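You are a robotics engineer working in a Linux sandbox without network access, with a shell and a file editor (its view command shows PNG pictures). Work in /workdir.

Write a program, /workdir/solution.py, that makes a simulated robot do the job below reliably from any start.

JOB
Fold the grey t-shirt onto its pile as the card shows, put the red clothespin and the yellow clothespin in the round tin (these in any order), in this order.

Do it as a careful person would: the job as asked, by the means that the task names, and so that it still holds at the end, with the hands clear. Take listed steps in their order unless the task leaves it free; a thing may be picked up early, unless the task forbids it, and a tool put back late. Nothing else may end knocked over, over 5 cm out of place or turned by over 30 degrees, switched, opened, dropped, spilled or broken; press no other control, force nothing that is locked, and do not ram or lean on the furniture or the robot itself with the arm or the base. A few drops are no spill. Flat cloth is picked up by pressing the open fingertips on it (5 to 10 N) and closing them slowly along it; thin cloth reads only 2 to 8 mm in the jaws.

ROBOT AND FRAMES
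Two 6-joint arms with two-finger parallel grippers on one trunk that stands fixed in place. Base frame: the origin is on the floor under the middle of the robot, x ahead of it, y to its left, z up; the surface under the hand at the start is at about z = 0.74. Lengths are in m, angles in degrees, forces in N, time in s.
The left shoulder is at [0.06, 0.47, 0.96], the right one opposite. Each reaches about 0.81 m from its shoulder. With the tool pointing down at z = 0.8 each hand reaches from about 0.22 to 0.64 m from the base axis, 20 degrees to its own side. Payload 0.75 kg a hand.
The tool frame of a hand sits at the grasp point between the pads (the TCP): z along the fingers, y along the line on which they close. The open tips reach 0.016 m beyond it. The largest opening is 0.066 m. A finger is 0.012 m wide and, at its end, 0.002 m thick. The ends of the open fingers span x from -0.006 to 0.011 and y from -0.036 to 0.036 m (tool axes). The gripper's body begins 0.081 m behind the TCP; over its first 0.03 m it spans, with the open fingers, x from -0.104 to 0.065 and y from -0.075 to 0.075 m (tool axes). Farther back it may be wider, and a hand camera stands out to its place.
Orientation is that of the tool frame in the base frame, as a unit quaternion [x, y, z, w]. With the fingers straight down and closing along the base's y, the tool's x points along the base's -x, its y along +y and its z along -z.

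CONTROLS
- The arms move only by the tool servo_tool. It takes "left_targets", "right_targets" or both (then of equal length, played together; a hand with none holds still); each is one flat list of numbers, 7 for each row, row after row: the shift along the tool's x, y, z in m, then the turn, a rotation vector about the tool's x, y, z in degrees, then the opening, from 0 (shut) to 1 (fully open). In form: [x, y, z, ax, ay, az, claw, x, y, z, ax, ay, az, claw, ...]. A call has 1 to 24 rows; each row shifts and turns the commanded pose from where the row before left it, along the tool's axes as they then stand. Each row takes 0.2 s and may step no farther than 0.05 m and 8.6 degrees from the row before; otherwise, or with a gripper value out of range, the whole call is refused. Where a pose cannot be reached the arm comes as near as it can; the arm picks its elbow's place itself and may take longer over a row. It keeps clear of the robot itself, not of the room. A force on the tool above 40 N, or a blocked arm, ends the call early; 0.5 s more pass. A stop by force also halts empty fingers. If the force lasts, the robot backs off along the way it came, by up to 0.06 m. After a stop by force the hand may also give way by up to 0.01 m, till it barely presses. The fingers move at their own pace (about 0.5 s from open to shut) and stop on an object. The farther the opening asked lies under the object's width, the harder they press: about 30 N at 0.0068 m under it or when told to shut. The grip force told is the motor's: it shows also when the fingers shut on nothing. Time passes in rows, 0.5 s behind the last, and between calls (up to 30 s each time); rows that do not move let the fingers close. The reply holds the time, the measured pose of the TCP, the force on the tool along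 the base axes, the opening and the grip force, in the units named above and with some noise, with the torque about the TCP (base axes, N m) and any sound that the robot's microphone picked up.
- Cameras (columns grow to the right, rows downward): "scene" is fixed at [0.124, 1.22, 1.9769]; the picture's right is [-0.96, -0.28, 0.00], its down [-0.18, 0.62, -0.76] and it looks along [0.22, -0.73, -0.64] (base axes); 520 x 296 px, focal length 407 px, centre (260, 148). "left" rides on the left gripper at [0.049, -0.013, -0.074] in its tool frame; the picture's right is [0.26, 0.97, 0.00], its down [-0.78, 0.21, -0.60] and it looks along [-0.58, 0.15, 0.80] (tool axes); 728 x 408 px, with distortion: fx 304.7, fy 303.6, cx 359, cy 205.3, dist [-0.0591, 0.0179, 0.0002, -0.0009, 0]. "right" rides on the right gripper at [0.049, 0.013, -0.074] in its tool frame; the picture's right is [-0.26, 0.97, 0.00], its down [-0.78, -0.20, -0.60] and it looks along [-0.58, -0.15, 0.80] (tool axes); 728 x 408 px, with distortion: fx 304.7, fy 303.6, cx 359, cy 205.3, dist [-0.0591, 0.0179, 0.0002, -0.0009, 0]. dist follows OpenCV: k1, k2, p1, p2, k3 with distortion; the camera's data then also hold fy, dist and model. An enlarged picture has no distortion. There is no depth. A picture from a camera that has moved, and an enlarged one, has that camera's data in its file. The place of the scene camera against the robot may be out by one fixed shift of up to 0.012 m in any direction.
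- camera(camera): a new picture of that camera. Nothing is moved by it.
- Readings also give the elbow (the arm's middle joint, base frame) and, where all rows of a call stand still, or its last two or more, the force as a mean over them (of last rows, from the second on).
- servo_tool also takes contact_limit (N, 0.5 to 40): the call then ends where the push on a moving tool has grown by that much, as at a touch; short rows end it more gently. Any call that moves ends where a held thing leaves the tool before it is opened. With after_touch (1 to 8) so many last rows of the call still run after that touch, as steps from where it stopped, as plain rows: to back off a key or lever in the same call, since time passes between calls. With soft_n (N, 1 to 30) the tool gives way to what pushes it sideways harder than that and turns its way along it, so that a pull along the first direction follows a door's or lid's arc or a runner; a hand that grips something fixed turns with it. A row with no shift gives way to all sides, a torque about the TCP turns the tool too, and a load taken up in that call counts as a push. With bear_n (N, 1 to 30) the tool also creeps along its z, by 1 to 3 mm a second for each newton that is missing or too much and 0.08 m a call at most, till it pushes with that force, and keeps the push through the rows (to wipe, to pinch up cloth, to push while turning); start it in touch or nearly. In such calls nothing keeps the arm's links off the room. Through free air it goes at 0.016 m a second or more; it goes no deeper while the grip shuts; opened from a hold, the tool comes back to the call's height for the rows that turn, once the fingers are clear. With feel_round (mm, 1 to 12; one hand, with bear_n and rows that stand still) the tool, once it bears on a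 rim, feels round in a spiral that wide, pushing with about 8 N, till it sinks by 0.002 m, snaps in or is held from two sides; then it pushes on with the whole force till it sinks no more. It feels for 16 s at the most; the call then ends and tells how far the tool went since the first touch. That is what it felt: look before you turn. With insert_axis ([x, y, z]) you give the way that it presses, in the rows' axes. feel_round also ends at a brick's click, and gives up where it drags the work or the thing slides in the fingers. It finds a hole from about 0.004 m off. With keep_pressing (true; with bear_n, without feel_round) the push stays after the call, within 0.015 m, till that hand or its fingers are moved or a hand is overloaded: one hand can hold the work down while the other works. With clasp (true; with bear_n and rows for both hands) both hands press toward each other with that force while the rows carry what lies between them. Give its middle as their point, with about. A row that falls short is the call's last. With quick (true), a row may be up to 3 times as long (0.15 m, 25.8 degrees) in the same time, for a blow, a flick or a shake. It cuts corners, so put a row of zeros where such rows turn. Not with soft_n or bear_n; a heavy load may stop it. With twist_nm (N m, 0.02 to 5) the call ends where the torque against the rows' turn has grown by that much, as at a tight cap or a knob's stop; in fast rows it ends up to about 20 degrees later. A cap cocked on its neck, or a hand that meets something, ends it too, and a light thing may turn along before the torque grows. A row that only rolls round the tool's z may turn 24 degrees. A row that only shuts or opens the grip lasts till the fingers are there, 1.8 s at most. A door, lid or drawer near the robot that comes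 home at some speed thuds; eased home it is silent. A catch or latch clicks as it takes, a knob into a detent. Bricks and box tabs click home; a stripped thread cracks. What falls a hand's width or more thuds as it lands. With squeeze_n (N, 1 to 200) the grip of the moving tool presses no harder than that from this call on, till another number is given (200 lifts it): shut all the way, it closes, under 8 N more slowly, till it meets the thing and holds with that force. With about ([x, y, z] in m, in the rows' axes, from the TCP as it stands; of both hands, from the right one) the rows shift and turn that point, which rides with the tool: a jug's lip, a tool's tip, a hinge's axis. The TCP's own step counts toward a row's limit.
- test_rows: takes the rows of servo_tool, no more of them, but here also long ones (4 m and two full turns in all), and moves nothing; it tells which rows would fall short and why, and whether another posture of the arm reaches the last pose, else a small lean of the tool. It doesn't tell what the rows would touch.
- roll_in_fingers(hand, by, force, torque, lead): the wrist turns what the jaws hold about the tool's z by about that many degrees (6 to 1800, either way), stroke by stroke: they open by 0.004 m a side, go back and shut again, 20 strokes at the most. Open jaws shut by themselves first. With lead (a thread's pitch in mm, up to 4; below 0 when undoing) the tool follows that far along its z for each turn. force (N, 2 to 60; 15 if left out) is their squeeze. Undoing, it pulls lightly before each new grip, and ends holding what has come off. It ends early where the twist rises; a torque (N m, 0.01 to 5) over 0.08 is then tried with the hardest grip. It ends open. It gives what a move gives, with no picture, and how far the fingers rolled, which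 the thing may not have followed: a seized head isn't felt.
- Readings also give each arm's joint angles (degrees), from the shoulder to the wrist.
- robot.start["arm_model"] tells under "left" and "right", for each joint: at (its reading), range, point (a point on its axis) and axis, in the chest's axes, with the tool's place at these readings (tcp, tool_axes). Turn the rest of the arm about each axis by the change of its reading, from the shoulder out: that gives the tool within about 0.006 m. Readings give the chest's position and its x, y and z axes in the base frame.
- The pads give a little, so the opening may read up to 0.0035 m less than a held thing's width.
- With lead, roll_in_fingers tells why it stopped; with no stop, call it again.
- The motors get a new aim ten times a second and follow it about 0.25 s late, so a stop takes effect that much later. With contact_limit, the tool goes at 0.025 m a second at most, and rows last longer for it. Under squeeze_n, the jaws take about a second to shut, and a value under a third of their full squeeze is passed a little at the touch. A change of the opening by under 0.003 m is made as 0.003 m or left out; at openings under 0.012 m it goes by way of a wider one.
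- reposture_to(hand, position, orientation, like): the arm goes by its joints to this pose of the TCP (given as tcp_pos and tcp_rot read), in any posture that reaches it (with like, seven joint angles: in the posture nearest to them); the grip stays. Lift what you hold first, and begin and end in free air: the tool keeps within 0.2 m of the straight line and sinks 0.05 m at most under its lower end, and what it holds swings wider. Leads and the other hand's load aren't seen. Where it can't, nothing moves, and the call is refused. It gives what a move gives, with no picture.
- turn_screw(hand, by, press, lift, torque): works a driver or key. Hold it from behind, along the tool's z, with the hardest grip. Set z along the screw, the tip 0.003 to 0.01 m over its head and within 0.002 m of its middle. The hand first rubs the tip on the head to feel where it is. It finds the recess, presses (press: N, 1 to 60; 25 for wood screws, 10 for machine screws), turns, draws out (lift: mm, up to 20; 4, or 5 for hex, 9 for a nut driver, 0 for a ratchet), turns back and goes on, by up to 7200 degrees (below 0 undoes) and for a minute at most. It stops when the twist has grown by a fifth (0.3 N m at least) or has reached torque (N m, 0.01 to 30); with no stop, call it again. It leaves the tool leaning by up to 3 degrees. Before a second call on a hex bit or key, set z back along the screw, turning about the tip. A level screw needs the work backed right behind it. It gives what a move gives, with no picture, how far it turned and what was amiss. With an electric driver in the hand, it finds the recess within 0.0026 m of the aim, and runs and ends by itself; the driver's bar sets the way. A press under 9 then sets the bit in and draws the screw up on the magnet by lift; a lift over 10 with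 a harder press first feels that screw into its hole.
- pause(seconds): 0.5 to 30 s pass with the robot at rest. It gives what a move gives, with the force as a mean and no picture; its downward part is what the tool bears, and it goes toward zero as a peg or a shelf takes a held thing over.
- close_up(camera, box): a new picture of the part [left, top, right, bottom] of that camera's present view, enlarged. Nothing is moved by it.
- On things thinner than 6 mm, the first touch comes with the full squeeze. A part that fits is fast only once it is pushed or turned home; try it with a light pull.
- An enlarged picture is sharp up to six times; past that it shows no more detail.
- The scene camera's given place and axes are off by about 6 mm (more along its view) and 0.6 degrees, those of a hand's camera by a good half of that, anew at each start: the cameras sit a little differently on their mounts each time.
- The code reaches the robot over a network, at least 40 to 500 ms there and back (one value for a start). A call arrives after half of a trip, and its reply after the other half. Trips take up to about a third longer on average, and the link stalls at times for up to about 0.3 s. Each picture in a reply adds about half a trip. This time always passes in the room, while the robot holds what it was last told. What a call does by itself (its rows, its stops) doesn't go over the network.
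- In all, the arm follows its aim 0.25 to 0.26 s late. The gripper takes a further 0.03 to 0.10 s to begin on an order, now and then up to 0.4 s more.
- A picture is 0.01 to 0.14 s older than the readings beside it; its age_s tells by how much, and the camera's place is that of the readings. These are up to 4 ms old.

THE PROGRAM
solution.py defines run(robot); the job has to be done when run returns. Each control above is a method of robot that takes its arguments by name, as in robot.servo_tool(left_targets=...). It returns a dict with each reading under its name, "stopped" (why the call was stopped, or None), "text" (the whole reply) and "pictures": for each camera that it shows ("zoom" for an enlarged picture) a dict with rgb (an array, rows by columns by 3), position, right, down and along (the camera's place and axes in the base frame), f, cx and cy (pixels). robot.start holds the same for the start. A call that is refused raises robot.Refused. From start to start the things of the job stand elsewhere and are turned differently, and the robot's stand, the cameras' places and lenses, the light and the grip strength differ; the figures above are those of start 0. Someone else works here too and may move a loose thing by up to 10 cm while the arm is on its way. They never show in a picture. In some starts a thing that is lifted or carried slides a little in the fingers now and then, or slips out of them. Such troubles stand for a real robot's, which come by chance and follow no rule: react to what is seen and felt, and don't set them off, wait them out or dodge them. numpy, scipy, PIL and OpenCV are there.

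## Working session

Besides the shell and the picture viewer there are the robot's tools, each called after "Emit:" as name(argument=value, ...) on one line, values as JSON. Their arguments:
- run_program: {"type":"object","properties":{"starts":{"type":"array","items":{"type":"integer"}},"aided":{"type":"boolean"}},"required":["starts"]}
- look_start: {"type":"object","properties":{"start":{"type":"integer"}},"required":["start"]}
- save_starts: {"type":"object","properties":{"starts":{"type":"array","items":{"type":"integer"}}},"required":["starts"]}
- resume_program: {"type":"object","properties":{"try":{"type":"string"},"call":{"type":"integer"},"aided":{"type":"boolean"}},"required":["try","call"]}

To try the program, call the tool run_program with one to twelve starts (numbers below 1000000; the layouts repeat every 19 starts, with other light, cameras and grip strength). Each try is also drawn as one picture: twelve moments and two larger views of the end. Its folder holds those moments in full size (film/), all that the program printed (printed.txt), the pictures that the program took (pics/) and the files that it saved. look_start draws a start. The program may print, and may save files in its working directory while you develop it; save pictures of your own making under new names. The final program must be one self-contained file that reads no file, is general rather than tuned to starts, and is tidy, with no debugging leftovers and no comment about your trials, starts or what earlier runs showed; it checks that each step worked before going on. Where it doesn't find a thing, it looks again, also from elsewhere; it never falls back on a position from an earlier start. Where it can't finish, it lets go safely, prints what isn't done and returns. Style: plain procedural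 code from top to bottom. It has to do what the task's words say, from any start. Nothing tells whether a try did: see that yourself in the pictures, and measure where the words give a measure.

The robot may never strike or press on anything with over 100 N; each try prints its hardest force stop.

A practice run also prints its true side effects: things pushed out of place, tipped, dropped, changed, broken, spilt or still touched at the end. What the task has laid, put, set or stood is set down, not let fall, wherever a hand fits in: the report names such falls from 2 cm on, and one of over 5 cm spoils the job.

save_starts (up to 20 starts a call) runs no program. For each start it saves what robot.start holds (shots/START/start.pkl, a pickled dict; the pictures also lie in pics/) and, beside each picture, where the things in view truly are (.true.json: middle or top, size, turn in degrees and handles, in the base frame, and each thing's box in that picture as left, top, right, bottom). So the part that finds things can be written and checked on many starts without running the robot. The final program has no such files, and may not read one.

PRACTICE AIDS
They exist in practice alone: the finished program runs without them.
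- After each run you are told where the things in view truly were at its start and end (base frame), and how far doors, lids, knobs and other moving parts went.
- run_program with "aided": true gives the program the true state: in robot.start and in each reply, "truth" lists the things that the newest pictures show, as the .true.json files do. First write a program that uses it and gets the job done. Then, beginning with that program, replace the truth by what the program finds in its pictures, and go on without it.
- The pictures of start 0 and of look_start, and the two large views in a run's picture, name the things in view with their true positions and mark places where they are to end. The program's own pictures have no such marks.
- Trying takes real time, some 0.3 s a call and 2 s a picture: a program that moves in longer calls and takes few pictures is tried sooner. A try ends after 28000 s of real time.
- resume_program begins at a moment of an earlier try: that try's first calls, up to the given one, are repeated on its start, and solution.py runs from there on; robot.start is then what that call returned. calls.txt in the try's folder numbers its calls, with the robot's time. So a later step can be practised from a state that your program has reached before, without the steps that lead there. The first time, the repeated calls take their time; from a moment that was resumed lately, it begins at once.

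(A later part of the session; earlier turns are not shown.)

```bash
cd /workdir; cat src/e_shirt.py
```

```text
# ---------------------------------------------------------------- spreading the shirt

FOLDED_WIDTH = 0.208
# Where the shirt is pinched, in the pattern: a fold uses up a little cloth.
FOLD_LINE = np.array([(0.122, 0.424), (0.11, 0.018)])
SHOULDER_SPOT, SLEEVE_SPOT = vec(0.185, 0.395), vec(0.242, 0.365)
HEM_EDGE = [(0.05, 0.0), HEM_CORNER, (HEM_CORNER[0], 0.14)]
STRETCH = 0.022
V = {"far short": 0.015, "hem gap": 0.05, "grip": "mid", "width": 0.75, "inset": 0.012, "air lean": 0, "pile lean": 0, "release": 0.09}


def take_from_heap(shirt):
    """Draw the heap's leftmost lobe, a sleeve, out of it; the left hand takes it by the shoulder."""
    grip = just_inside(shirt["mask"], outermost(shirt["mask"], 85))
    hand = "left" if span("left", grip[0]) < 0.67 else "right"
    goal = vec(0.39, 0.07 if hand == "right" else grip[0][1] + 0.19)
    if not pinch({hand: grip}):
        return False
    move({hand: held_at(hand, goal + 0.02 * unit(grip[0] - goal), 0.05)}, {hand: held_at(hand, goal, 0.015)})
    let_go(hand)
    shirt = see_shirt(*HANDS)
    if shirt is None:
        return False
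    points = outline(shirt["mask"])
    tip = points[np.argmin(np.linalg.norm(points - goal - 0.03 * unit(goal - grip[0]), axis=1))]
    points = points[np.abs(np.linalg.norm(points - tip, axis=1) - 0.1) < 0.003]
    return len(points) > 0 and pinch({"left": just_inside(shirt["mask"], points[np.argmax(points[:, 0])], 0.016)})


def take_corner(shirt):
    """The left hand takes the farthest corner that it reaches."""
    for direction in range(15, 100, 15):
        grip = just_inside(shirt["mask"], outermost(shirt["mask"], direction))
        if span("left", grip[0]) < 0.68:
            return pinch({"left": grip})
    return take_from_heap(shirt)


def take_tail():
    """Hang the shirt from the left hand and drag it out; the right hand takes the end that trails.

    Gives the length of cloth between the hands, or None.
    """
    drag = [{"left": held_at("left", xy, above), "step": 0.04}
            for xy, above in (((0.38, 0.06), 0.47), ((0.39, 0.28), 0.42), ((0.4, 0.4), 0.3))]
    drag[-1]["right"] = posture("right", OVERVIEW)
    if not move({"left": held_at("left", (0.38, -0.08), 0.63), "right": posture("right", ASIDE)}, {"rows": 3}, *drag):
        return None
    shirt = see_shirt("right")
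    if shirt is None or not holds("left"):
        return None
    tail = outermost(shirt["mask"], -105)
    if tail[1] > 0.16 or not pinch({"right": just_inside(shirt["mask"], tail)}):
        return None
    return min(length(fingertips(*where("left")) - at(tail, TABLE)) + 0.01, 0.52)


def open_out(shirt):
    """From a heap, lay the shirt out with its collar to the left.

    Hung by a shoulder it trails the opposite hem corner; laid by these two it shows the other
    shoulder; laid by that shoulder and the hem corner it lies open.
    """
    if not (take_from_heap if area(shirt["mask"]) < 0.055 else take_corner)(shirt):
        return
    for _ in range(4):
        width = take_tail()
        if width is None or not lay(width, (0.24, 0.31)):
            return
        let_go("left")
        shirt = see_shirt("left")
        if shirt is None or not holds("right"):
            return
        fit = fit_pattern(shirt, [*range(27, 64, 3), *range(-63, -26, 3)], S["spot"][0] + 0.1)
        if fit["gap"] < 0.009 and fit["edge"] > 0.3:
            side = vec(np.sign(fit["up"][1]), 1)
            fit = fit_part(shirt, fit, side * TOP_EDGE)
            S["face up"] = shows_print(shirt)
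            if not pinch({"left": (on_pattern(fit, side * SHOULDER_SPOT), heading(fit["up"]) + 90, 90)}):
                return
            note("right hand in pattern", in_pattern(fit, tips_of("right")))
            if side[0] > 0 and length(in_pattern(fit, tips_of("right")) - HEM_CORNER) < 0.1:
                lay_by_side(hands_apart(), "left")
                return
        elif not take_corner(shirt):
            return
        let_go("right")


def shows_print(shirt):
    return area(shirt["print"]) > 0.0001


def lay_by_side(width, *fresh):
    """Lay the shirt, held at a shoulder and at the hem, with its collar to the left. This turns it over."""
    turn_with_cloth(*fresh)
    laid = lay(width + STRETCH, (0.27, 0.385), max(S["spot"][1], 0.038) if S["face up"] and len(fresh) > 1 else None)
    if laid:
        S["face up"] = not S["face up"]
        let_go(*HANDS)
    return laid


# ---------------------------------------------------------------- folding

def in_pattern(fit, points):
    return (np.asarray(points) - fit["hem"]) @ np.array([-across(fit["up"]), fit["up"]]).T


def turn_over(shirt, fit):
    """Lift the shirt by its far fold line and lay it on its other face, with that side folded in."""
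    parts = {"left": fit_part(shirt, fit, TOP_EDGE), "right": fit_part(shirt, fit, HEM_EDGE)}
    grips = {h: (on_pattern(parts[h], point), heading(parts[h]["up"]) + 90, 10) for h, point in zip(HANDS, FOLD_LINE)}
    return pinch(grips) and lay_by_side(length(FOLD_LINE[0] - FOLD_LINE[1]), *HANDS)


def near_fold(shirt, fit):
    """Two points of the near fold, at the hem and at the shoulder; None if it isn't straight and in its place."""
    sideways, along = in_pattern(fit, outline(shirt["mask"])).T
    edge = (sideways < 0) & (along > 0.04) & (along < 0.41)
    if edge.sum() < 100:
        return None
    line = np.polyfit(along[edge], sideways[edge], 1)
    ends = np.array([(np.polyval(line, a), a) for a in (0.0, 0.45)])
    crooked = np.percentile(np.abs(np.polyval(line, along[edge]) - sideways[edge]), 95)
    note("near fold", ends[:, 0], crooked)
    if crooked > 0.015 or np.abs(ends[:, 0] + FOLDED_WIDTH / 2).max() > 0.035:
        return None
    return on_pattern(fit, ends)


def fold_far_side(shirt, fit, near_edge):
    """Take the far sleeve and hem corner and fold them in."""
    up = unit(near_edge[1] - near_edge[0])
    inward = across(up)
    grips = {"left": (on_pattern(fit_part(shirt, fit, TOP_EDGE), SLEEVE_SPOT), heading(up) - 35, 20),
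             "right": (on_pattern(fit_part(shirt, fit, HEM_EDGE), (0.157, 0.018)), heading(inward), 10)}
    if not pinch(grips):
        return False
    arms = {h: (near_edge[0] - grips[h][0]) @ inward - FOLDED_WIDTH - V["far short"] / 2 for h in HANDS}

    def swung(angle):
        c, s = toward(angle)
        return {h: held_at(h, grips[h][0] + arms[h] * (1 - c) * inward, 0.02 + 0.6 * s * arms[h],
                           turn=mirror_turn(h, heading(up)) * angle / 180) for h in HANDS}

    if not move(*[dict(swung(angle), step=0.03) for angle in range(45, 181, 45)]) or not holds(*HANDS):
        return False
    let_go(*HANDS)
    return True


def box_of(mask):
    """Middle, the way to the left end, length and width of the rectangle round a mask, and how well it is filled."""
    middle, size, angle = cv2.minAreaRect(outline(mask).astype(np.float32))
    turn = wrap(angle - 90, 90) + 90
    up = toward(turn)
    return {"middle": np.array(middle, float), "up": up, "length": np.ptp(outline(mask) @ up),
            "width": np.ptp(outline(mask) @ across(up)), "full": area(mask) / (size[0] * size[1])}


def end_of(mask, box, way):
    """The middle of the left (1) or right (-1) end of a folded shirt."""
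    line = box["middle"] + way * np.arange(0, 0.3, CELL)[:, None] * box["up"]
    return line[value_at(mask, line)][-1]


def hem_grips(shirt):
    box = box_of(shirt["mask"])
    up, hem = box["up"], end_of(shirt["mask"], box, -1)
    far = -across(up)
    points = GRID[shirt["mask"]] - hem
    edges = np.percentile(points[np.abs(points @ up - 0.04) < 0.015] @ far, (1, 99))
    near = hem + (edges[0] + 0.018) * far + 0.016 * up
    return up, {"left": (near + np.clip(span("left", near) - 0.685, 0, 0.03) * up, heading(up) - 50, 30),
                "right": (hem + (edges[1] - 0.022) * far + 0.015 * up, heading(up), 0)}


def hem_way(up, grips):
    # The lifted hem draws the collar along, till it lies 0.295 m from the hands.
    top = min(-0.17 - grips["left"][0][1], 0)
    goal = top + 0.295 - V["hem gap"]
    way = []
    for along, above, share in ((top, 0.1, 0.25), (top, 0.27, 0.5), (0.55 * top + 0.45 * goal, 0.175, 0.7),
                                (0.2 * top + 0.8 * goal, 0.09, 0.9), (goal, 0.028, 1.0)):
        way.append({h: held_at(h, grips[h][0] + along * up, above, (30 - 6 * share ** 3) * (h == "left"), -60,
                               share * mirror_turn(h, heading(up) - 90)) for h in HANDS})
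    return [dict(w, step=0.035) for w in way]


def fold_hem(shirt):
    """Lift the hem by its corners, which draws the collar within reach, and lay it up to the collar."""
    up, grips = hem_grips(shirt)
    if not pinch(grips) or not move(*hem_way(up, grips)) or not holds(*HANDS):
        return False
    let_go(*HANDS)
    return True


PILE_TOP, PILE_LENGTH = 0.041, 0.244


def over_pile(xy, above, lean, azimuth):
    """Waypoint for the right hand so high over the pile, leaning as much of the wish as it can."""
    for less in range(lean, -1, -3):
        p, R, _ = held_at("right", xy, PILE_TOP + above, less, azimuth)
        if clears_stand(p, R) and reaches("right", p - 0.02 * toward3(bearing("right", p)), R):
            break
    return {"right": (p, R, None), "step": 0.03}


def toward3(degrees):
    return at(toward(degrees), 0)


def put_on_pile(shirt):
    """Take the folded shirt by its fold, turn it over as it hangs and draw it onto the pile."""
    box = box_of(shirt["mask"])
    up, fold = box["up"], end_of(shirt["mask"], box, -1)
    pile, collar = S["pile"]["middle"], S["pile"]["collar"]
    inward, onward, size, end = up, collar, box["length"], pile - PILE_LENGTH / 2 * collar
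    if V["grip"] == "corner":
        slant = 38
        fold = fold - (box["width"] / 2 - 0.004) * across(up)
        inward, onward = toward(heading(up) + slant), toward(heading(collar) - slant)
        size, end = 0.31, end + (FOLDED_WIDTH / 2 - 0.004) * across(collar)
    if not pinch({"right": (fold + V["inset"] * inward, heading(inward), 0)}, width=V["width"], floor=0.003):
        return False
    hang = size - 0.02
    way = [{"right": held_at("right", fold + 0.35 * hang * inward, 0.7 * hang), "step": 0.035},
           {"right": held_at("right", fold + 0.45 * hang * inward, hang + 0.09), "step": 0.035}]
    S["closing"]["right"] += wrap(heading(-onward) - heading(inward))
    way += [over_pile(end + (size + 0.03) * onward, hang + 0.04, V["air lean"], heading(onward)), {"rows": 3}]
    if not move(*way) or not holds("right"):
        return False
    # Along this curve the hanging cloth stays taut, and its far end comes to lie at the pile's far edge.
    heights, spans = hang * vec(0.1, 0.4, 0.67, 0.89, 1.0), hang * vec(0.97, 0.81, 0.55, 0.2, 0.0)
    way = []
    for above in [h for h in heights[::-1] if h > V["release"] + 0.02] + [V["release"]]:
        share = (hang - above) / (hang - V["release"])
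        xy = end + (size + 0.03 * (1 - share) - np.interp(above, heights, spans)) * onward
        way.append(over_pile(xy, above, int(V["air lean"] + share * (V["pile lean"] - V["air lean"])), heading(onward)))
    move(*way)
    let_go("right")
    return True


def fold_shirt():
    """Spread the shirt, fold it as the card shows and put it on its pile."""
    S["face up"], on_fold_line = False, False
    for _ in range(12):
        put_down()
        shirt = see_shirt(*HANDS)
        if shirt is None:
            return False
        fit = fit_pattern(shirt, range(70, 115, 2), S["spot"][0] + 0.08)
        S["face up"] |= shows_print(shirt)
        near_edge = on_fold_line and not S["face up"] and fit["gap"] < 0.008 and near_fold(shirt, fit)
        on_fold_line = False
        if isinstance(near_edge, np.ndarray):
            if finish_folding(shirt, fit, near_edge):
                return True
        elif fit["gap"] < 0.014 and fit["edge"] > 0.5:
            on_fold_line = turn_over(shirt, fit)
        else:
            open_out(shirt)
    return False


def finish_folding(shirt, fit, near_edge):
    if not fold_far_side(shirt, fit, near_edge):
        return False
    shirt = see_shirt(*HANDS)
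    if shirt is None or not fold_hem(shirt):
        return False
    shirt = see_shirt(*HANDS)
    return shirt is not None and put_on_pile(shirt)
```

```bash
cd /workdir; cat src/b_see.py
```

```text
# ---------------------------------------------------------------- looking at the table

# Postures of the left arm (the right one mirrors them) for the first look round.
SURVEY = [(-42, 27, 73, 0, 82, 0), (-40, 15, 85, 10, 70, 40), (-40, -1, 66, 24, 112, 39),
          (-36, -24, 74, -24, 112, -29), (-30, 0, 100, -35, 75, -60), (-15, 6, 43, -55, 107, -100),
          (20, -22, 60, -25, 110, -90), (0, -17, 31, 0, 98, -160), (-32, 1, 33, -9, 90, -160),
          (-28, -4, 42, -48, 112, -101)]
OVERVIEW = SURVEY[-1]
ASIDE = (10, *OVERVIEW[1:])
TIN_RADIUS, TIN_RIM = 0.055, TABLE + 0.05
PINS = ("red", "yellow")
SIZE = {"tin": TIN_RADIUS, "red": 0.037, "yellow": 0.037}
GRIPPER = np.array([*itertools.product((-0.11, 0.08), (-0.08, 0.08), (-0.07, -0.2)), (0, 0, 0.016)])
# Charts are top views: rows run along x, columns along y.
CELL = 0.002
CORNER = vec(0.1, -0.9)
GRID = np.stack(np.meshgrid(np.arange(0.1, 0.9, CELL), np.arange(-0.9, 0.64, CELL), indexing="ij"), -1)


def cell_of(xy):
    """Column and row of points, as OpenCV wants them."""
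    return np.round((np.asarray(xy)[..., :2] - CORNER) / CELL).astype(np.int32)[..., ::-1]


def disc(radius):
    size = 2 * int(round(radius / CELL)) + 1
    return cv2.getStructuringElement(cv2.MORPH_ELLIPSE, (size, size))


def grown(mask, margin):
    """The mask widened by a margin, or narrowed by a negative one."""
    change = cv2.dilate if margin > 0 else cv2.erode
    return change(mask.astype(np.uint8), disc(abs(margin))) > 0


def blobs(mask):
    """The connected parts of a mask, largest first."""
    count, labels, stats, _ = cv2.connectedComponentsWithStats(mask.astype(np.uint8))
    return [labels == n for n in sorted(range(1, count), key=lambda n: -stats[n, 4])[:12]]


def area(mask):
    return mask.sum() * CELL * CELL


def filled(mask):
    outlines, _ = cv2.findContours(mask.astype(np.uint8), cv2.RETR_EXTERNAL, cv2.CHAIN_APPROX_NONE)
    return cv2.drawContours(np.zeros(mask.shape, np.uint8), outlines, -1, 1, -1) > 0


def outline(mask):
    outlines, _ = cv2.findContours(mask.astype(np.uint8), cv2.RETR_EXTERNAL, cv2.CHAIN_APPROX_NONE)
    return CORNER + CELL * max(outlines, key=len)[:, 0, ::-1]


def patch(corners):
    return cv2.fillPoly(np.zeros(GRID.shape[:2], np.uint8), [cell_of(corners)], 1) > 0


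def spot_of(xy, radius):
    return np.linalg.norm(GRID - xy, axis=2) < radius


def clearance(mask):
    """For each spot, how far it is from the mask."""
    return CELL * cv2.distanceTransform((~mask).astype(np.uint8), cv2.DIST_L2, 5)


def value_at(image, xy):
    column, row = np.moveaxis(cell_of(xy), -1, 0)
    return image[row.clip(0, image.shape[0] - 1), column.clip(0, image.shape[1] - 1)]


def hidden_by_hand(view, place, z):
    """The part of the level z that the other hand hides from a camera above it."""
    p, R = view["other"]
    corners = p + GRIPPER @ R.T
    if corners[:, 2].max() > place[2] - 0.1:
        return np.zeros(GRID.shape[:2], bool)
    shadow = place + (corners - place) * (place[2] - z) / (place[2] - corners[:, 2:])
    return patch(cv2.convexHull(shadow[:, :2].astype(np.float32))[:, 0])


def chart(view, z):
    """A view laid onto the level z: its colours against the wood's, what it covers, how steeply."""
    points = np.dstack([GRID, np.full(GRID.shape[:2], z)])
    pixels, place = pixels_of(view, points)
    rgb = cv2.GaussianBlur(view["picture"]["rgb"].astype(np.float32), (0, 0), 0.6) + 3
    rgb = cv2.remap(rgb, pixels, None, cv2.INTER_LINEAR, borderValue=(3, 3, 3))
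    seen = (cv2.remap(view["clear"], pixels, None, cv2.INTER_NEAREST) > 0) & ~hidden_by_hand(view, place, z)
    slant = np.linalg.norm(GRID - place[:2], axis=2) / (place[2] - z)
    if "wood" not in view:
        warm = seen & (rgb[..., 0] > 1.3 * rgb[..., 2]) & (rgb[..., 0] > 90) & S.get("table", GRID[..., 0] > 0.25)
        view["wood"] = np.median(rgb[warm], axis=0) if warm.sum() > 500 else vec(180, 150, 106)
    red, green, blue = np.moveaxis(np.log(rgb / view["wood"]), -1, 0)
    return {"seen": seen & (slant < 2.2), "slant": slant, "rgb": rgb, "light": green, "warm": red - blue,
            "yellow": (green - blue > 0.42) & (red - green < 0.17) & (green > -1.0),
            "red": (red - green > 0.45) & (red > -1.4)}


def merged(charts):
    """Each spot as the steepest view of it shows it."""
    best = np.argmin([np.where(c["seen"], c["slant"], 9) for c in charts], axis=0)
    rows, columns = np.indices(best.shape)
    return {key: np.array([c[key] for c in charts])[best, rows, columns] for key in charts[0]}


def is_wood(c):
    return c["seen"] & (c["warm"] > -0.27) & (c["light"] > -1.0) & ~c["yellow"] & ~c["red"]


def views_from(q, hands=HANDS):
    move({h: posture(h, q) for h in hands}, {"rows": 2})
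    return [photograph(h) for h in hands]


def look(hands=HANDS):
    return views_from(OVERVIEW, hands)


def watching(hand, xy, distance):
    """Waypoint from which the hand's camera sees a place on the table as steeply as it can."""
    azimuth = bearing(hand, xy)
    for lean in range(-10, 70, 4):
        R = tool(azimuth + 90, lean, azimuth)
        p = at(xy, TABLE) - R @ (distance * vec(-0.34, 0, 0.94) + vec(0.049, 0, -0.074))
        if reaches(hand, p, R):
            break
    return p, R, 1.0


def look_at(hand, xy, distance):
    p, R, grip = watching(hand, xy, distance)
    move({hand: (p, R, grip)}, {"rows": 2})
    return [photograph(hand)]


def wood_share(views, z):
    """For each spot of the level z, the share of the views in which it shows wood (-1 if unseen)."""
    charts = [chart(view, z) for view in views]
    seen = np.sum([c["seen"] for c in charts], axis=0)
    return np.where(seen > 0, np.sum([is_wood(c) for c in charts], axis=0) / np.maximum(seen, 1), -1)


def find_pin(views, colour):
    """Middle and heading of a clothespin that lies on the table, from the steepest view of it."""
    found, free = [], grown(S["table"], 0.02) & ~grown(S["pile"]["mask"], 0.016)
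    for view in views:
        c = chart(view, TABLE + 0.007)
        for blob in blobs(grown(grown(c[colour] & c["seen"] & free, 0.004), -0.004)):
            points = GRID[blob]
            if len(points) < 50:
                break
            along = np.linalg.svd(points - points.mean(0), full_matrices=False)[2]
            low, high = (points @ along.T).min(0), (points @ along.T).max(0)
            ring = grown(blob, 0.016) & ~grown(blob, 0.008)
            if 0.055 < high[0] - low[0] < 0.09 and high[1] - low[1] < 0.035 and c["seen"][ring].all() \
                    and is_wood(c)[ring].mean() > 0.5:
                found.append((c["slant"][blob].mean(), (low + high) / 2 @ along, heading(along[0])))
    return min(found, key=lambda f: f[0])[1:] if found else None


def find_tin(views):
    """Middle of the tin: at the height of its rim it is a disc of metal with wood all round."""
    share = wood_share(views, TIN_RIM)
    metal, wood = ((share >= 0) & (share < 0.4)).astype(np.float32), (share > 0.4).astype(np.float32)
    steps = np.arange(-36, 37) * CELL
    radius = np.hypot(*np.meshgrid(steps, steps))

    def mean_over(image, inner, outer):
        ring = ((radius >= inner) & (radius <= outer)).astype(np.float32)
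        return cv2.filter2D(image.astype(np.float32), -1, ring / ring.sum())

    score = (mean_over(metal, 0, 0.04) + mean_over(metal, 0.04, TIN_RADIUS - 0.002)
             + mean_over(wood, TIN_RADIUS + 0.002, 0.07)) * (S["table"] & ~S["tall"] & ~S["pile"]["mask"])
    return GRID[score > score.max() - 0.01].mean(0) if score.max() > 2.6 else None


def find_thing(views, name):
    """Middle and heading of the tin or a clothespin, or None."""
    if name in PINS:
        return find_pin(views, name)
    middle = find_tin(views)
    return None if middle is None else (middle, 0.0)


def find_pile(views):
    """Footprint of the pile and the way its collars point; the print lies at the end away from them."""
    share = wood_share(views, TABLE + 0.03)
    c = merged([chart(view, TABLE + 0.035) for view in views])
    solid = (((share >= 0) & (share < 0.35) & (c["light"] < -0.2)) | grown(c["yellow"], 0.004)) & S["table"]
    solid = filled(grown(grown(solid, 0.004), -0.004))
    best = None
    for core in blobs(grown(solid, -0.04)):
        blob = grown(core, 0.056) & solid
        _, size, angle = cv2.minAreaRect(GRID[blob].astype(np.float32))
        mark = blob & c["yellow"]
        square = area(blob) / (size[0] * size[1])
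        if 0.03 < area(blob) < 0.08 and area(mark) > 0.002 and (best is None or square > best[0]):
            middle = GRID[blob].mean(0)
            rough = heading(middle - GRID[mark].mean(0))
            best = square, {"mask": blob, "middle": middle, "collar": toward(rough + wrap(angle - rough, 90))}
    return best[1] if best and best[0] > 0.8 else None


def map_table(views):
    """Note the table's edges and what stands on it for good. Returns False if the pile isn't found."""
    share = wood_share(views, TABLE)
    top = blobs(grown(share > 0.85, -0.012))[0]
    x, y = GRID[..., 0], GRID[..., 1]
    S["near"] = np.percentile(np.where(top, x, 9).min(0)[top.any(0)], 30) - 0.012
    S["left"] = np.percentile(np.where(top, y, -9).max(1)[top.any(1)], 60) + 0.012
    S["right"] = np.percentile(np.where(top, y, 9).min(1)[top.any(1)], 25) - 0.012
    S["table"] = (x > S["near"]) & (y < S["left"]) & (y > S["right"])
    S["pile"] = find_pile(views)
    if S["pile"] is None:
        return False
    c = merged([chart(view, TABLE) for view in views])
    solid = S["table"] & (share >= 0) & (share < 0.3) & ~c["yellow"] & ~c["red"]
    white = grown(grown(solid & (c["light"] > -0.15), 0.008), -0.02)
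    S["tall"] = np.any([grown(blob, 0.02) for blob in blobs(white) if GRID[blob][:, 0].max() > 0.7] + [x > 9], axis=0)
    # The shirt is laid out with the middle of its near edge here and its collar to the left.
    S["spot"] = vec(max(0.285, S["near"] + 0.027), min(0.06, S["left"] - 0.275))
    return True


def find_shirt(views, z=TABLE + 0.004):
    """Mask of the shirt that is being worked on, and of its print; None if it isn't seen."""
    c = merged([chart(view, z) for view in views])
    free = S["table"] & ~S["tall"] & ~grown(S["pile"]["mask"], 0.012)
    for name, (middle, _) in S["things"].items():
        free &= ~spot_of(middle, SIZE[name] + 0.012)
    cloth = c["seen"] & free & (((c["warm"] < -0.27) & (c["light"] < 0.1)) | c["yellow"])
    parts = blobs(grown(grown(filled(grown(grown(cloth, 0.004), -0.004)), -0.006), 0.006))
    if not parts or area(parts[0]) < 0.008:
        return None
    return {"mask": parts[0], "print": grown(parts[0], -0.006) & c["yellow"], "chart": c}


def see_shirt(*hands):
    """Look at the shirt with these hands' cameras."""
    move({h: posture(h, OVERVIEW) for h in hands}, {"rows": 1})
    return find_shirt([photograph(h) for h in hands])


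# The outline of a flat t-shirt: so far to the right of its middle line, so far up from its hem.
SLEEVE_TIP, HEM_CORNER = (0.272, 0.36), (0.173, 0.0)
TOP_EDGE = [(0.0, 0.457), (0.035, 0.462), (0.057, 0.475), (0.16, 0.431), SLEEVE_TIP, (0.212, 0.27)]
HALF = np.array([*TOP_EDGE, (0.174, 0.282), HEM_CORNER])
PATTERN = np.vstack([HALF, HALF[:0:-1] * (-1, 1)])


def on_pattern(fit, points):
    """Where points of the pattern lie on the table."""
    return fit["hem"] + np.asarray(points) @ np.array([-across(fit["up"]), fit["up"]])


def fit_pattern(shirt, collars, beyond):
    """Match the pattern to the part of the shirt beyond an x, with its collar toward one of the headings.

    Gives the middle of the hem, the way up to the collar, and the mean gap between the outlines.
    """
    valid = shirt["chart"]["seen"] & (GRID[..., 0] > beyond)
    weight = (valid * (2 * shirt["mask"] - 1)).astype(np.float32)[::2, 200::2]
    fits = []
    for collar in collars:
        up = toward(collar)
        corners = on_pattern({"hem": -0.23 * up, "up": up}, PATTERN)[:, ::-1] / (2 * CELL) + 75
        stencil = cv2.fillPoly(np.zeros((151, 151), np.uint8), [np.round(8 * corners).astype(np.int32)], 1, shift=3)
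        score = cv2.filter2D(weight, -1, stencil.astype(np.float32), borderType=cv2.BORDER_CONSTANT)
        _, best, _, (column, row) = cv2.minMaxLoc(score)
        fits.append((best, collar, GRID[::2, 200::2][row, column] - 0.23 * up))
    best, collar, hem = max(fits, key=lambda fit: fit[0])
    edge = CELL * max(value_at(valid, outline(shirt["mask"])).sum(), 1)
    return {"hem": hem, "up": toward(collar), "gap": (np.sum(weight > 0) - best) * (2 * CELL) ** 2 / edge, "edge": edge}


def fit_part(shirt, fit, corners):
    """Refine a match for the part of the pattern's outline that runs through these corners."""
    points = np.vstack([np.linspace(a, b, int(length(vec(*b) - a) / 0.005)) for a, b in zip(corners, corners[1:])])
    edge, fit = cKDTree(outline(shirt["mask"])), dict(fit)
    for _ in range(80):
        placed = on_pattern(fit, points)
        misses, nearest = edge.query(placed)
        weight = 1 / (0.004 + misses)
        a, b = (np.average(p, 0, weight) for p in (placed, edge.data[nearest]))
        H = (weight[:, None] * (placed - a)).T @ (edge.data[nearest] - b)
        R = spin(2, heading((H[0, 0] + H[1, 1], H[0, 1] - H[1, 0])))[:2, :2]
        fit.update(hem=b + R @ (fit["hem"] - a), up=R @ fit["up"], gap=np.percentile(misses, 90))
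    return fit


def survey():
    """Look all round, calibrate arms and cameras, and find everything. Returns what is missing."""
    views = []
    for postures in (SURVEY, SURVEY[-2::-1]):
        views += [view for q in postures for view in views_from(q)]
        calibrate(views[-2 * len(SURVEY):])
        missing = ["pile"]
        if map_table(views):
            found = {name: find_thing(views[4:], name) for name in SIZE}
            S["things"] = {name: place for name, place in found.items() if place is not None}
            heap = find_shirt(views[-4:])
            S["heap"] = heap and heap["mask"]
            missing = [name for name in SIZE if found[name] is None] + ["shirt"] * (heap is None)
        if not missing:
            break
    return missing
```

```bash
cd /workdir; cat src/c_things.py; cat dev/fake2.py dev/fk3.py dev/seq.py dev/big2.py dev/mkres.py dev/res.py
```

```text
# ---------------------------------------------------------------- the tin and the clothespins

WORK_AREA = np.array([(0.1, -0.31), (0.6, -0.31), (0.72, -0.22), (0.72, 0.16), (0.58, 0.26), (0.1, 0.29)])


def opening(hand):
    return S["reply"][hand + "_opening"]


def height(hand):
    return fingertips(*where(hand))[2] - TABLE


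def span(hand, xy):
    """Level distance from a shoulder."""
    return np.linalg.norm(np.asarray(xy)[..., :2] - SHOULDER[hand][:2], axis=-1)


def tips_at(xy, above, R, grip=None):
    """Waypoint with the fingertips so far above a place on the table."""
    return tcp_for(at(xy, TABLE + above), R), R, grip


def rise(hands, above):
    """Take the hands straight up till the fingertips are at least so high."""
    low = {h: (S["aim"][h][0] + (above - height(h)) * UP, None, None) for h in hands if height(h) < above - 0.02}
    if low:
        move(low)


def stand_back(hand):
    """Bring a hand out of the other one's way."""
    if SIDE[hand] * S["aim"][hand][0][1] < 0.36 or height(hand) < 0.12:
        rise([hand], 0.15)
        move({hand: (vec(0.3, 0.42 * SIDE[hand], 1.05), tool(90), 1.0)})


def obstacles(*ignored):
    blocked = ~S["table"] | S["tall"] | S["pile"]["mask"] | S["heap"]
    for name, (middle, _) in S["things"].items():
        if name not in ignored:
            blocked |= spot_of(middle, SIZE[name])
    return blocked


def look_for(name, hand):
    """Find a thing afresh: from close by, else from above, else from all round."""
    stand_back(other(hand))
    found = find_thing(look_at(hand, S["things"][name][0], 0.36), name)
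    for postures in ([OVERVIEW], SURVEY[2:8]):
        if found is None:
            found = find_thing([view for q in postures for view in views_from(q)], name)
    if found is not None:
        S["things"][name] = found
    return found is not None


def plan_carry(name, goal, steepest=44):
    """Hand, place of the grip against the thing's middle, and the tool's axes at both ends; or None.

    The tin is taken by its wall and keeps its heading; a clothespin is taken across its middle.
    """
    start, turn = S["things"][name]
    if name in PINS:
        grips = [(turn + side + off, 0) for side in (90, -90) for off in (0, -12, 12)]
        swings, above = sorted(range(-180, 180, 15), key=abs), 0.0
    else:
        grips = [(closing, side) for closing in range(0, 360, 12) for side in (1, -1)]
        swings, above = [0], 0.025
    for tilt, lean in itertools.product((0, 8, 14), sorted(range(-28, steepest + 1, 4), key=abs)):
        plans = []
        for hand, (closing, side) in itertools.product(HANDS, grips):
            R = tipped(tool(closing, lean, closing - 90), tilt, 180)
            offset = side * (TIN_RADIUS - 0.002) * toward(closing)
            first = tips_at(start + offset, above, R)[:2]
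            if max(span(hand, start), span(hand, goal)) > 0.75 or not (reaches(hand, *first) and clears_stand(*first)):
                continue
            for swing in swings:
                last = tips_at(goal + offset, above, spin(2, swing) @ R)[:2]
                if reaches(hand, *last) and clears_stand(*last):
                    rolls = joints_for(hand, *first)[5], joints_for(hand, *last)[5]
                    skew = abs(wrap(closing - turn - 90, 180)) if name in PINS else 0
                    cost = max(np.abs(rolls)) + abs(rolls[0] - rolls[1]) + 8 * skew + 200 * span(hand, goal)
                    plans.append((cost, hand, offset, R, last[1]))
                    break
        if plans:
            return min(plans, key=lambda plan: plan[0])[1:]
    return None


def lower_to(hand, xy, above, R, grip, rows=()):
    """Bring the fingertips down to a height over a place, making up for the arm's lag."""
    move({hand: tips_at(xy, above + 0.035, R)}, {hand: tips_at(xy, above + 0.02, R), "step": 0.015})
    p = tips_at(xy, above, R)[0] + np.clip(lag(hand), -0.012, 0.012)
    return move({hand: (p, R, None), "step": 0.01}, {"rows": 1}, {hand: (None, None, grip)}, *rows)


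def carry(name, goal, plan, drop=0.0, over=0.02):
    """Take a thing to a place, so far over the table, and set it down. Returns False if it got lost."""
    hand, offset, first, last = plan
    start = S["things"][name][0]
    above = 0.003 if name in PINS else TIN_RIM - TABLE - 0.022
    move({hand: tips_at(start + offset, 0.13, first, 0.6)})
    held = lower_to(hand, start + offset, above, first, 0.0) and (name not in PINS or opening(hand) > 0.006)
    if held:
        held = move({hand: tips_at(start + offset, above + over, first), "step": 0.02},
                    {hand: tips_at(goal + offset, above + over, last), "step": 0.03})
        held = held and (name not in PINS or opening(hand) > 0.006)
    if held:
        if over > 0.04:
            move({hand: tips_at(goal + offset + lag(hand)[:2], above + drop + 0.03, last), "step": 0.02})
        p = tips_at(goal + offset, above + drop, last)[0] + np.clip(lag(hand), -0.01, 0.01) * vec(1, 1, 0) - 0.004 * UP
        move({hand: (p, last, None), "step": 0.01}, {"rows": 2})
        S["things"][name] = goal, S["things"][name][1] + heading(last[:2, 1]) - heading(first[:2, 1])
    p, R, _ = S["aim"][hand]
    move({hand: (None, None, 0.42)}, {hand: (p - 0.07 * R[:, 2], R, None), "step": 0.025},
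         {hand: (p - 0.07 * R[:, 2] + 0.08 * UP, R, 0.6)})
    return held


def way_to(name, goal, blocked):
    """The next place to take a thing to: the goal itself, or a corner or change of hands on the way."""
    start = S["things"][name][0]
    room = clearance(blocked)
    need = min(SIZE[name] + 0.015, value_at(room, start), value_at(room, goal)) - 0.003
    open_places = (room > SIZE[name] + 0.01) & (GRID[..., 0] > 0.28) & ~spot_of(start, 0.08)
    stops = np.vstack([goal, GRID[::10, ::10][open_places[::10, ::10]]])
    shares = np.linspace(0, 1, 25)[:, None, None]
    detour = np.arange(len(stops)) > 0
    cost = 0.1 * detour
    for end in (start, goal):
        tight = np.maximum(need - value_at(room, end + shares * (stops - end)).min(0), 0)
        stretch = np.min([np.maximum(span(h, stops), span(h, end)) + 0.1 * np.maximum(span(h, stops) - 0.6, 0) * detour
                          for h in HANDS], axis=0)
        cost = cost + np.linalg.norm(stops - end, axis=1) + (50 if name == "tin" else 0.5) * tight
        cost = cost + 2 * np.maximum(stretch - 0.6, 0) * np.where(detour, 1.5, 1) + 50 * np.maximum(stretch - 0.715, 0)
    return stops[np.argmin(cost)]


def nearer_hand(*places):
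    return min(HANDS, key=lambda h: max(span(h, xy) for xy in places))


def bring(name, goal, near_enough=0.025):
    """Move a thing over the table to a place, leg by leg, looking at it before and after each."""
    hand = nearer_hand(S["things"][name][0], goal)
    for _ in range(6):
        if not look_for(name, hand):
            return False
        start = S["things"][name][0]
        if length(goal - start) < near_enough:
            return True
        blocked = obstacles(name)
        stop = way_to(name, goal, blocked)
        plan = plan_carry(name, stop)
        while plan is None and length(stop - start) > 0.03:
            stop = stop + 0.015 * unit(start - stop)
            plan = plan_carry(name, stop)
        if plan is None:
            return False
        hand = plan[0]
        stand_back(other(hand))
        line = start + np.linspace(0, 1, 25)[:, None] * (stop - start)
        free = name == "tin" or value_at(clearance(blocked & S["table"]), line).min() > 0.04
        carry(name, stop, plan, over=0.02 if free else 0.11)
    return False


def parking_place(name, taken, *ignored):
    """A place for a thing that is well clear of the area that the shirt needs."""
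    start, size = S["things"][name][0], SIZE[name]
    places = GRID[::5, ::5][np.all(GRID[::5, ::5] > (0.28, -0.81), axis=2)]
    aside = value_at(clearance(taken), places) - size
    room = value_at(clearance(obstacles(name, *ignored) & S["table"]), places) - size
    edge = value_at(clearance(~S["table"]), places) - size
    stretch = np.min([span(h, places) for h in HANDS], axis=0)
    direct = np.min([np.maximum(span(h, places), span(h, start)) for h in HANDS], axis=0) < 0.715
    score = (np.minimum(aside, 0.05) + 0.25 * np.minimum(aside, 0.1) + 2 * np.minimum(room, 0.03)
             + 4 * np.minimum(edge, 0.01) + 0.02 * direct + 0.015 * (places[:, 1] > 0.1)
             - 0.04 * np.linalg.norm(places - start, axis=1)
             - 0.3 * np.maximum(stretch - 0.62, 0) - 9 * np.maximum(stretch - 0.71, 0) - (stretch < 0.22))
    return places[np.argmax(score)]


def clear_work_area():
    """Put the clothespins and the tin aside, so that the shirt can be spread."""
    taken = patch(WORK_AREA + (0, S["spot"][1])) | S["pile"]["mask"] | S["tall"]
    home = S["things"]["tin"][0]
    place = parking_place("tin", taken, *PINS)
    corner = way_to("tin", place, obstacles("tin", *PINS))
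    lane = cv2.polylines(np.zeros(taken.shape, np.uint8), [cell_of([home, corner, place])], False, 1) > 0
    for pin in sorted(PINS, key=lambda pin: -S["things"][pin][0][1]):
        bring(pin, parking_place(pin, taken | grown(lane, TIN_RADIUS - 0.02) | spot_of(place, TIN_RADIUS), "tin"))
    if look_for("tin", nearer_hand(home)):
        S["tin home"] = S["things"]["tin"][0]
        bring("tin", place, 0.02)


def is_in_tin(pin):
    """Look down into the tin for a clothespin."""
    middle = S["things"]["tin"][0]
    hand = nearer_hand(middle)
    stand_back(other(hand))
    c = chart(look_at(hand, middle, 0.36)[0], TIN_RIM)
    return area(c[pin] & c["seen"] & spot_of(middle, TIN_RADIUS)) > 0.0001


def put_in_tin(pin, onto):
    """Set a clothespin down in the tin, on a floor so high; it changes hands on the way if need be."""
    for _ in range(5):
        if not look_for(pin, nearer_hand(S["things"][pin][0])):
            return is_in_tin(pin)
        plan = plan_carry(pin, S["things"]["tin"][0], steepest=28)
        if plan is None:
            bring(pin, handover_place(pin))
            continue
        if not look_for("tin", plan[0]) or not look_for(pin, plan[0]):
            continue
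        plan = plan_carry(pin, S["things"]["tin"][0], steepest=28)
        if plan and carry(pin, S["things"]["tin"][0], plan, drop=onto, over=0.1) and is_in_tin(pin):
            return True
    return False


def handover_place(pin):
    """A free place for a clothespin from which the hand nearer to the tin can take it upright."""
    hand, start = nearer_hand(S["things"]["tin"][0]), S["things"][pin][0]
    places = GRID[::5, ::5][GRID[::5, ::5, 0] > 0.29]
    room = value_at(clearance(obstacles(pin)), places)
    cost = np.maximum(span(hand, places), span(nearer_hand(start), places)) + 5 * np.maximum(0.08 - room, 0)
    return places[np.argmin(cost + (np.linalg.norm(places - start, axis=1) < 0.04))]
"""dry run with real survey data and scripted perception"""
import sys; sys.path.insert(0,'/workdir/dev')
from fake import *
import glob
k=int(sys.argv[1]); d=f'/tmp/fake_start{k}'; os.makedirs(d,exist_ok=True); os.chdir(d)
if os.path.exists('notes.txt'): os.remove('notes.txt')
V,E=pickle.load(open(glob.glob(f'/workdir/runs/00[56]_start{k%19}/027_survey.pkl')[0],'rb'))
S=sol.S
for x in V: x.setdefault('other',(np.array([0,0,5.]),np.eye(3)))
def survey():
    for q in sol.SURVEY: sol.views_from(q)
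    S['errors']=E; sol.map_table(V); S['things']={n:sol.find_thing(V[4:],n) for n in sol.SIZE}; S['heap']=sol.find_shirt(V[-2:])['mask']
    S['errors']={h:np.zeros(12) for h in E}; return []
sol.survey=survey
sol.find_thing0=sol.find_thing
def ft(views,n): return sol.find_thing0(views,n) if len(views)>4 else S['things'][n]
sol.find_thing=ft
sol.opening=lambda h:0.01
sol.keep=lambda *a:None
exec(open(sys.argv[2]).read())
f=Fake(k); sol.run(f); report(f); print(open('notes.txt').read() if len(sys.argv)>3 else ''.join(l for l in open('notes.txt') if not l.startswith('#') or 'Trace' in l))
step=[0]
def shirt_of(mask,pr=False):
    return {'mask':mask,'print':mask if pr else mask&False,'chart':{'seen':np.ones_like(mask)}}
def pat(collar,hem,x0): return sol.patch(sol.on_pattern({'hem':np.array(hem),'up':sol.toward(collar)},sol.PATTERN))&(sol.GRID[...,0]>x0)
def see_shirt(*hands):
    sol.move({h: sol.posture(h, sol.OVERVIEW) for h in hands}, {"rows": 1})
    e,m=S['spot']; xc=e+.092; P=lambda *p:sol.patch(np.array(p))
    if sys._getframe(1).f_code.co_name=='take_from_heap': return shirt_of(P((.38,.09),(.5,-.2),(.55,0)))
    seq=[lambda:shirt_of(S['heap']),lambda:shirt_of(P((.4,-.01),(.5,.3),(.35,.3))),
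         lambda:shirt_of(pat(45,(e-.122,m-.14),e),True),
         lambda:shirt_of(pat(97,(e+.15,m-.21),e)),lambda:shirt_of(pat(90,(xc,m-.226),xc-.104),True),lambda:shirt_of(pat(90,(xc,m-.226),xc-.104)),
         lambda:shirt_of(pat(90,(xc,m-.226),xc-.104)&(sol.GRID[...,0]<xc+.104)),
         lambda:shirt_of(P((xc-.1,m-.22),(xc+.1,m-.22),(xc+.1,m+.03),(xc-.1,m+.03)))]
    step[0]+=1; return seq[step[0]-1]()
sol.see_shirt=see_shirt
sol.snap=lambda *a:None
sol.opening=lambda h:min(f.op[h],0.066) if f.op[h]>0 else 0.008
sol.is_in_tin=lambda p:True
"""seq.py run starts [w] [first] [count]: all 'see' charts of runs, one row a start"""
import sys; sys.path.insert(0,'/workdir/dev')
from sheet import *
run,ks=sys.argv[1],sys.argv[2].split(','); w=int(sys.argv[3]) if len(sys.argv)>3 else 240
a=int(sys.argv[4]) if len(sys.argv)>4 else 1; n=int(sys.argv[5]) if len(sys.argv)>5 else 8
ims=[]
for k in ks:
    fs=sorted(glob.glob(f'/workdir/runs/{run}_start{k}/*_see.pkl'))
    for i in range(a,a+n):
        im=tile(run,k,'see',i,box=(.17,.75,-.34,.38))
        if i<len(fs): cv2.putText(im,'#'+os.path.basename(fs[i])[:3],(3,40),0,0.7,(0,0,255),2)
        ims.append(im)
mont(ims,'/workdir/v/a.png',int(sys.argv[6]) if len(sys.argv)>6 else n,w)
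import sys; sys.path.insert(0,'/workdir/dev')
from big import *
box=eval(sys.argv[1]); res=float(sys.argv[2]); cols=int(sys.argv[3]); ims=[]
for a in sys.argv[4:]:
    r,k,t,*n=a.split(':'); V=load(r,k,t,int(n[0]) if n else 0)
    if V is None: continue
    b=box
    if len(box)==1:
        sh=find_shirt(V); m=GRID[sh['mask']].mean(0) if t!='pile' else S['pile']['middle']; b=(m[0]-box[0],m[0]+box[0],m[1]-box[0],m[1]+box[0])
    im=fine(V,b,res=res,z=TABLE+(.004 if t!='pile' else .055))
    tt=[t for t in S.get('truth',[]) if t['name']=='grey t-shirt']
    if tt and 'own_corners' in tt[0]:
        for p,col in zip(tt[0]['own_corners']+[tt[0]['neck']],[(255,0,0),(0,0,255),(0,200,255),(255,120,0),(0,255,0)]): cv2.circle(im,(int((b[3]-p[1])/res),int((b[1]-p[0])/res)),4,col[::-1],-1)
    cv2.putText(im,a,(40,30),0,.6,(0,0,255),2); ims.append(im)
mont(ims,'/workdir/v/a.png',cols,ims[0].shape[1])
"""mkres.py run:start:call ... -> dev/states.py (state of the program at the look that ends with that call)"""
import sys,pickle,zlib,base64
out={}
for a in sys.argv[1:]:
    r,k,c=a.split(':'); views,st=pickle.load(open(f'/workdir/runs/{r}_start{k}/{int(c):03d}_see.pkl','rb'))
    st.pop('truth',None)
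    t=float([l for l in open(f'/workdir/runs/{r}_start{k}/calls.txt')][int(c)-1].split()[1])
    out[int(k),t]=base64.b64encode(zlib.compress(pickle.dumps(st)))
open('/workdir/dev/states.py','w').write('STATES = '+repr(out)+'\n')
print({k:len(v) for k,v in out.items()})
def restore(robot):
    import zlib, base64
    key = min([k for k in STATES if k[0] == startno()], key=lambda k: abs(k[1] - robot.start["t"]))
    S.clear(); S.update(pickle.loads(zlib.decompress(base64.b64decode(STATES[key])))); S.update(robot=robot, reply=robot.start)
    note("restored", key, os.getcwd(), time.strftime("%H:%M:%S"))
def runno():
    return int(os.path.basename(os.getcwd())[:3])
def run(robot):
    try:
        restore(robot); experiment()
    except Exception:
        import traceback
        note(traceback.format_exc()); print("EXC")
    finally:
        note("end", time.strftime("%H:%M:%S")); dump()
```

```bash
cd /workdir; python dev/seq.py 013 0,1,2,3,6,7 250 1 7 && echo ok
```

```text
ok
```

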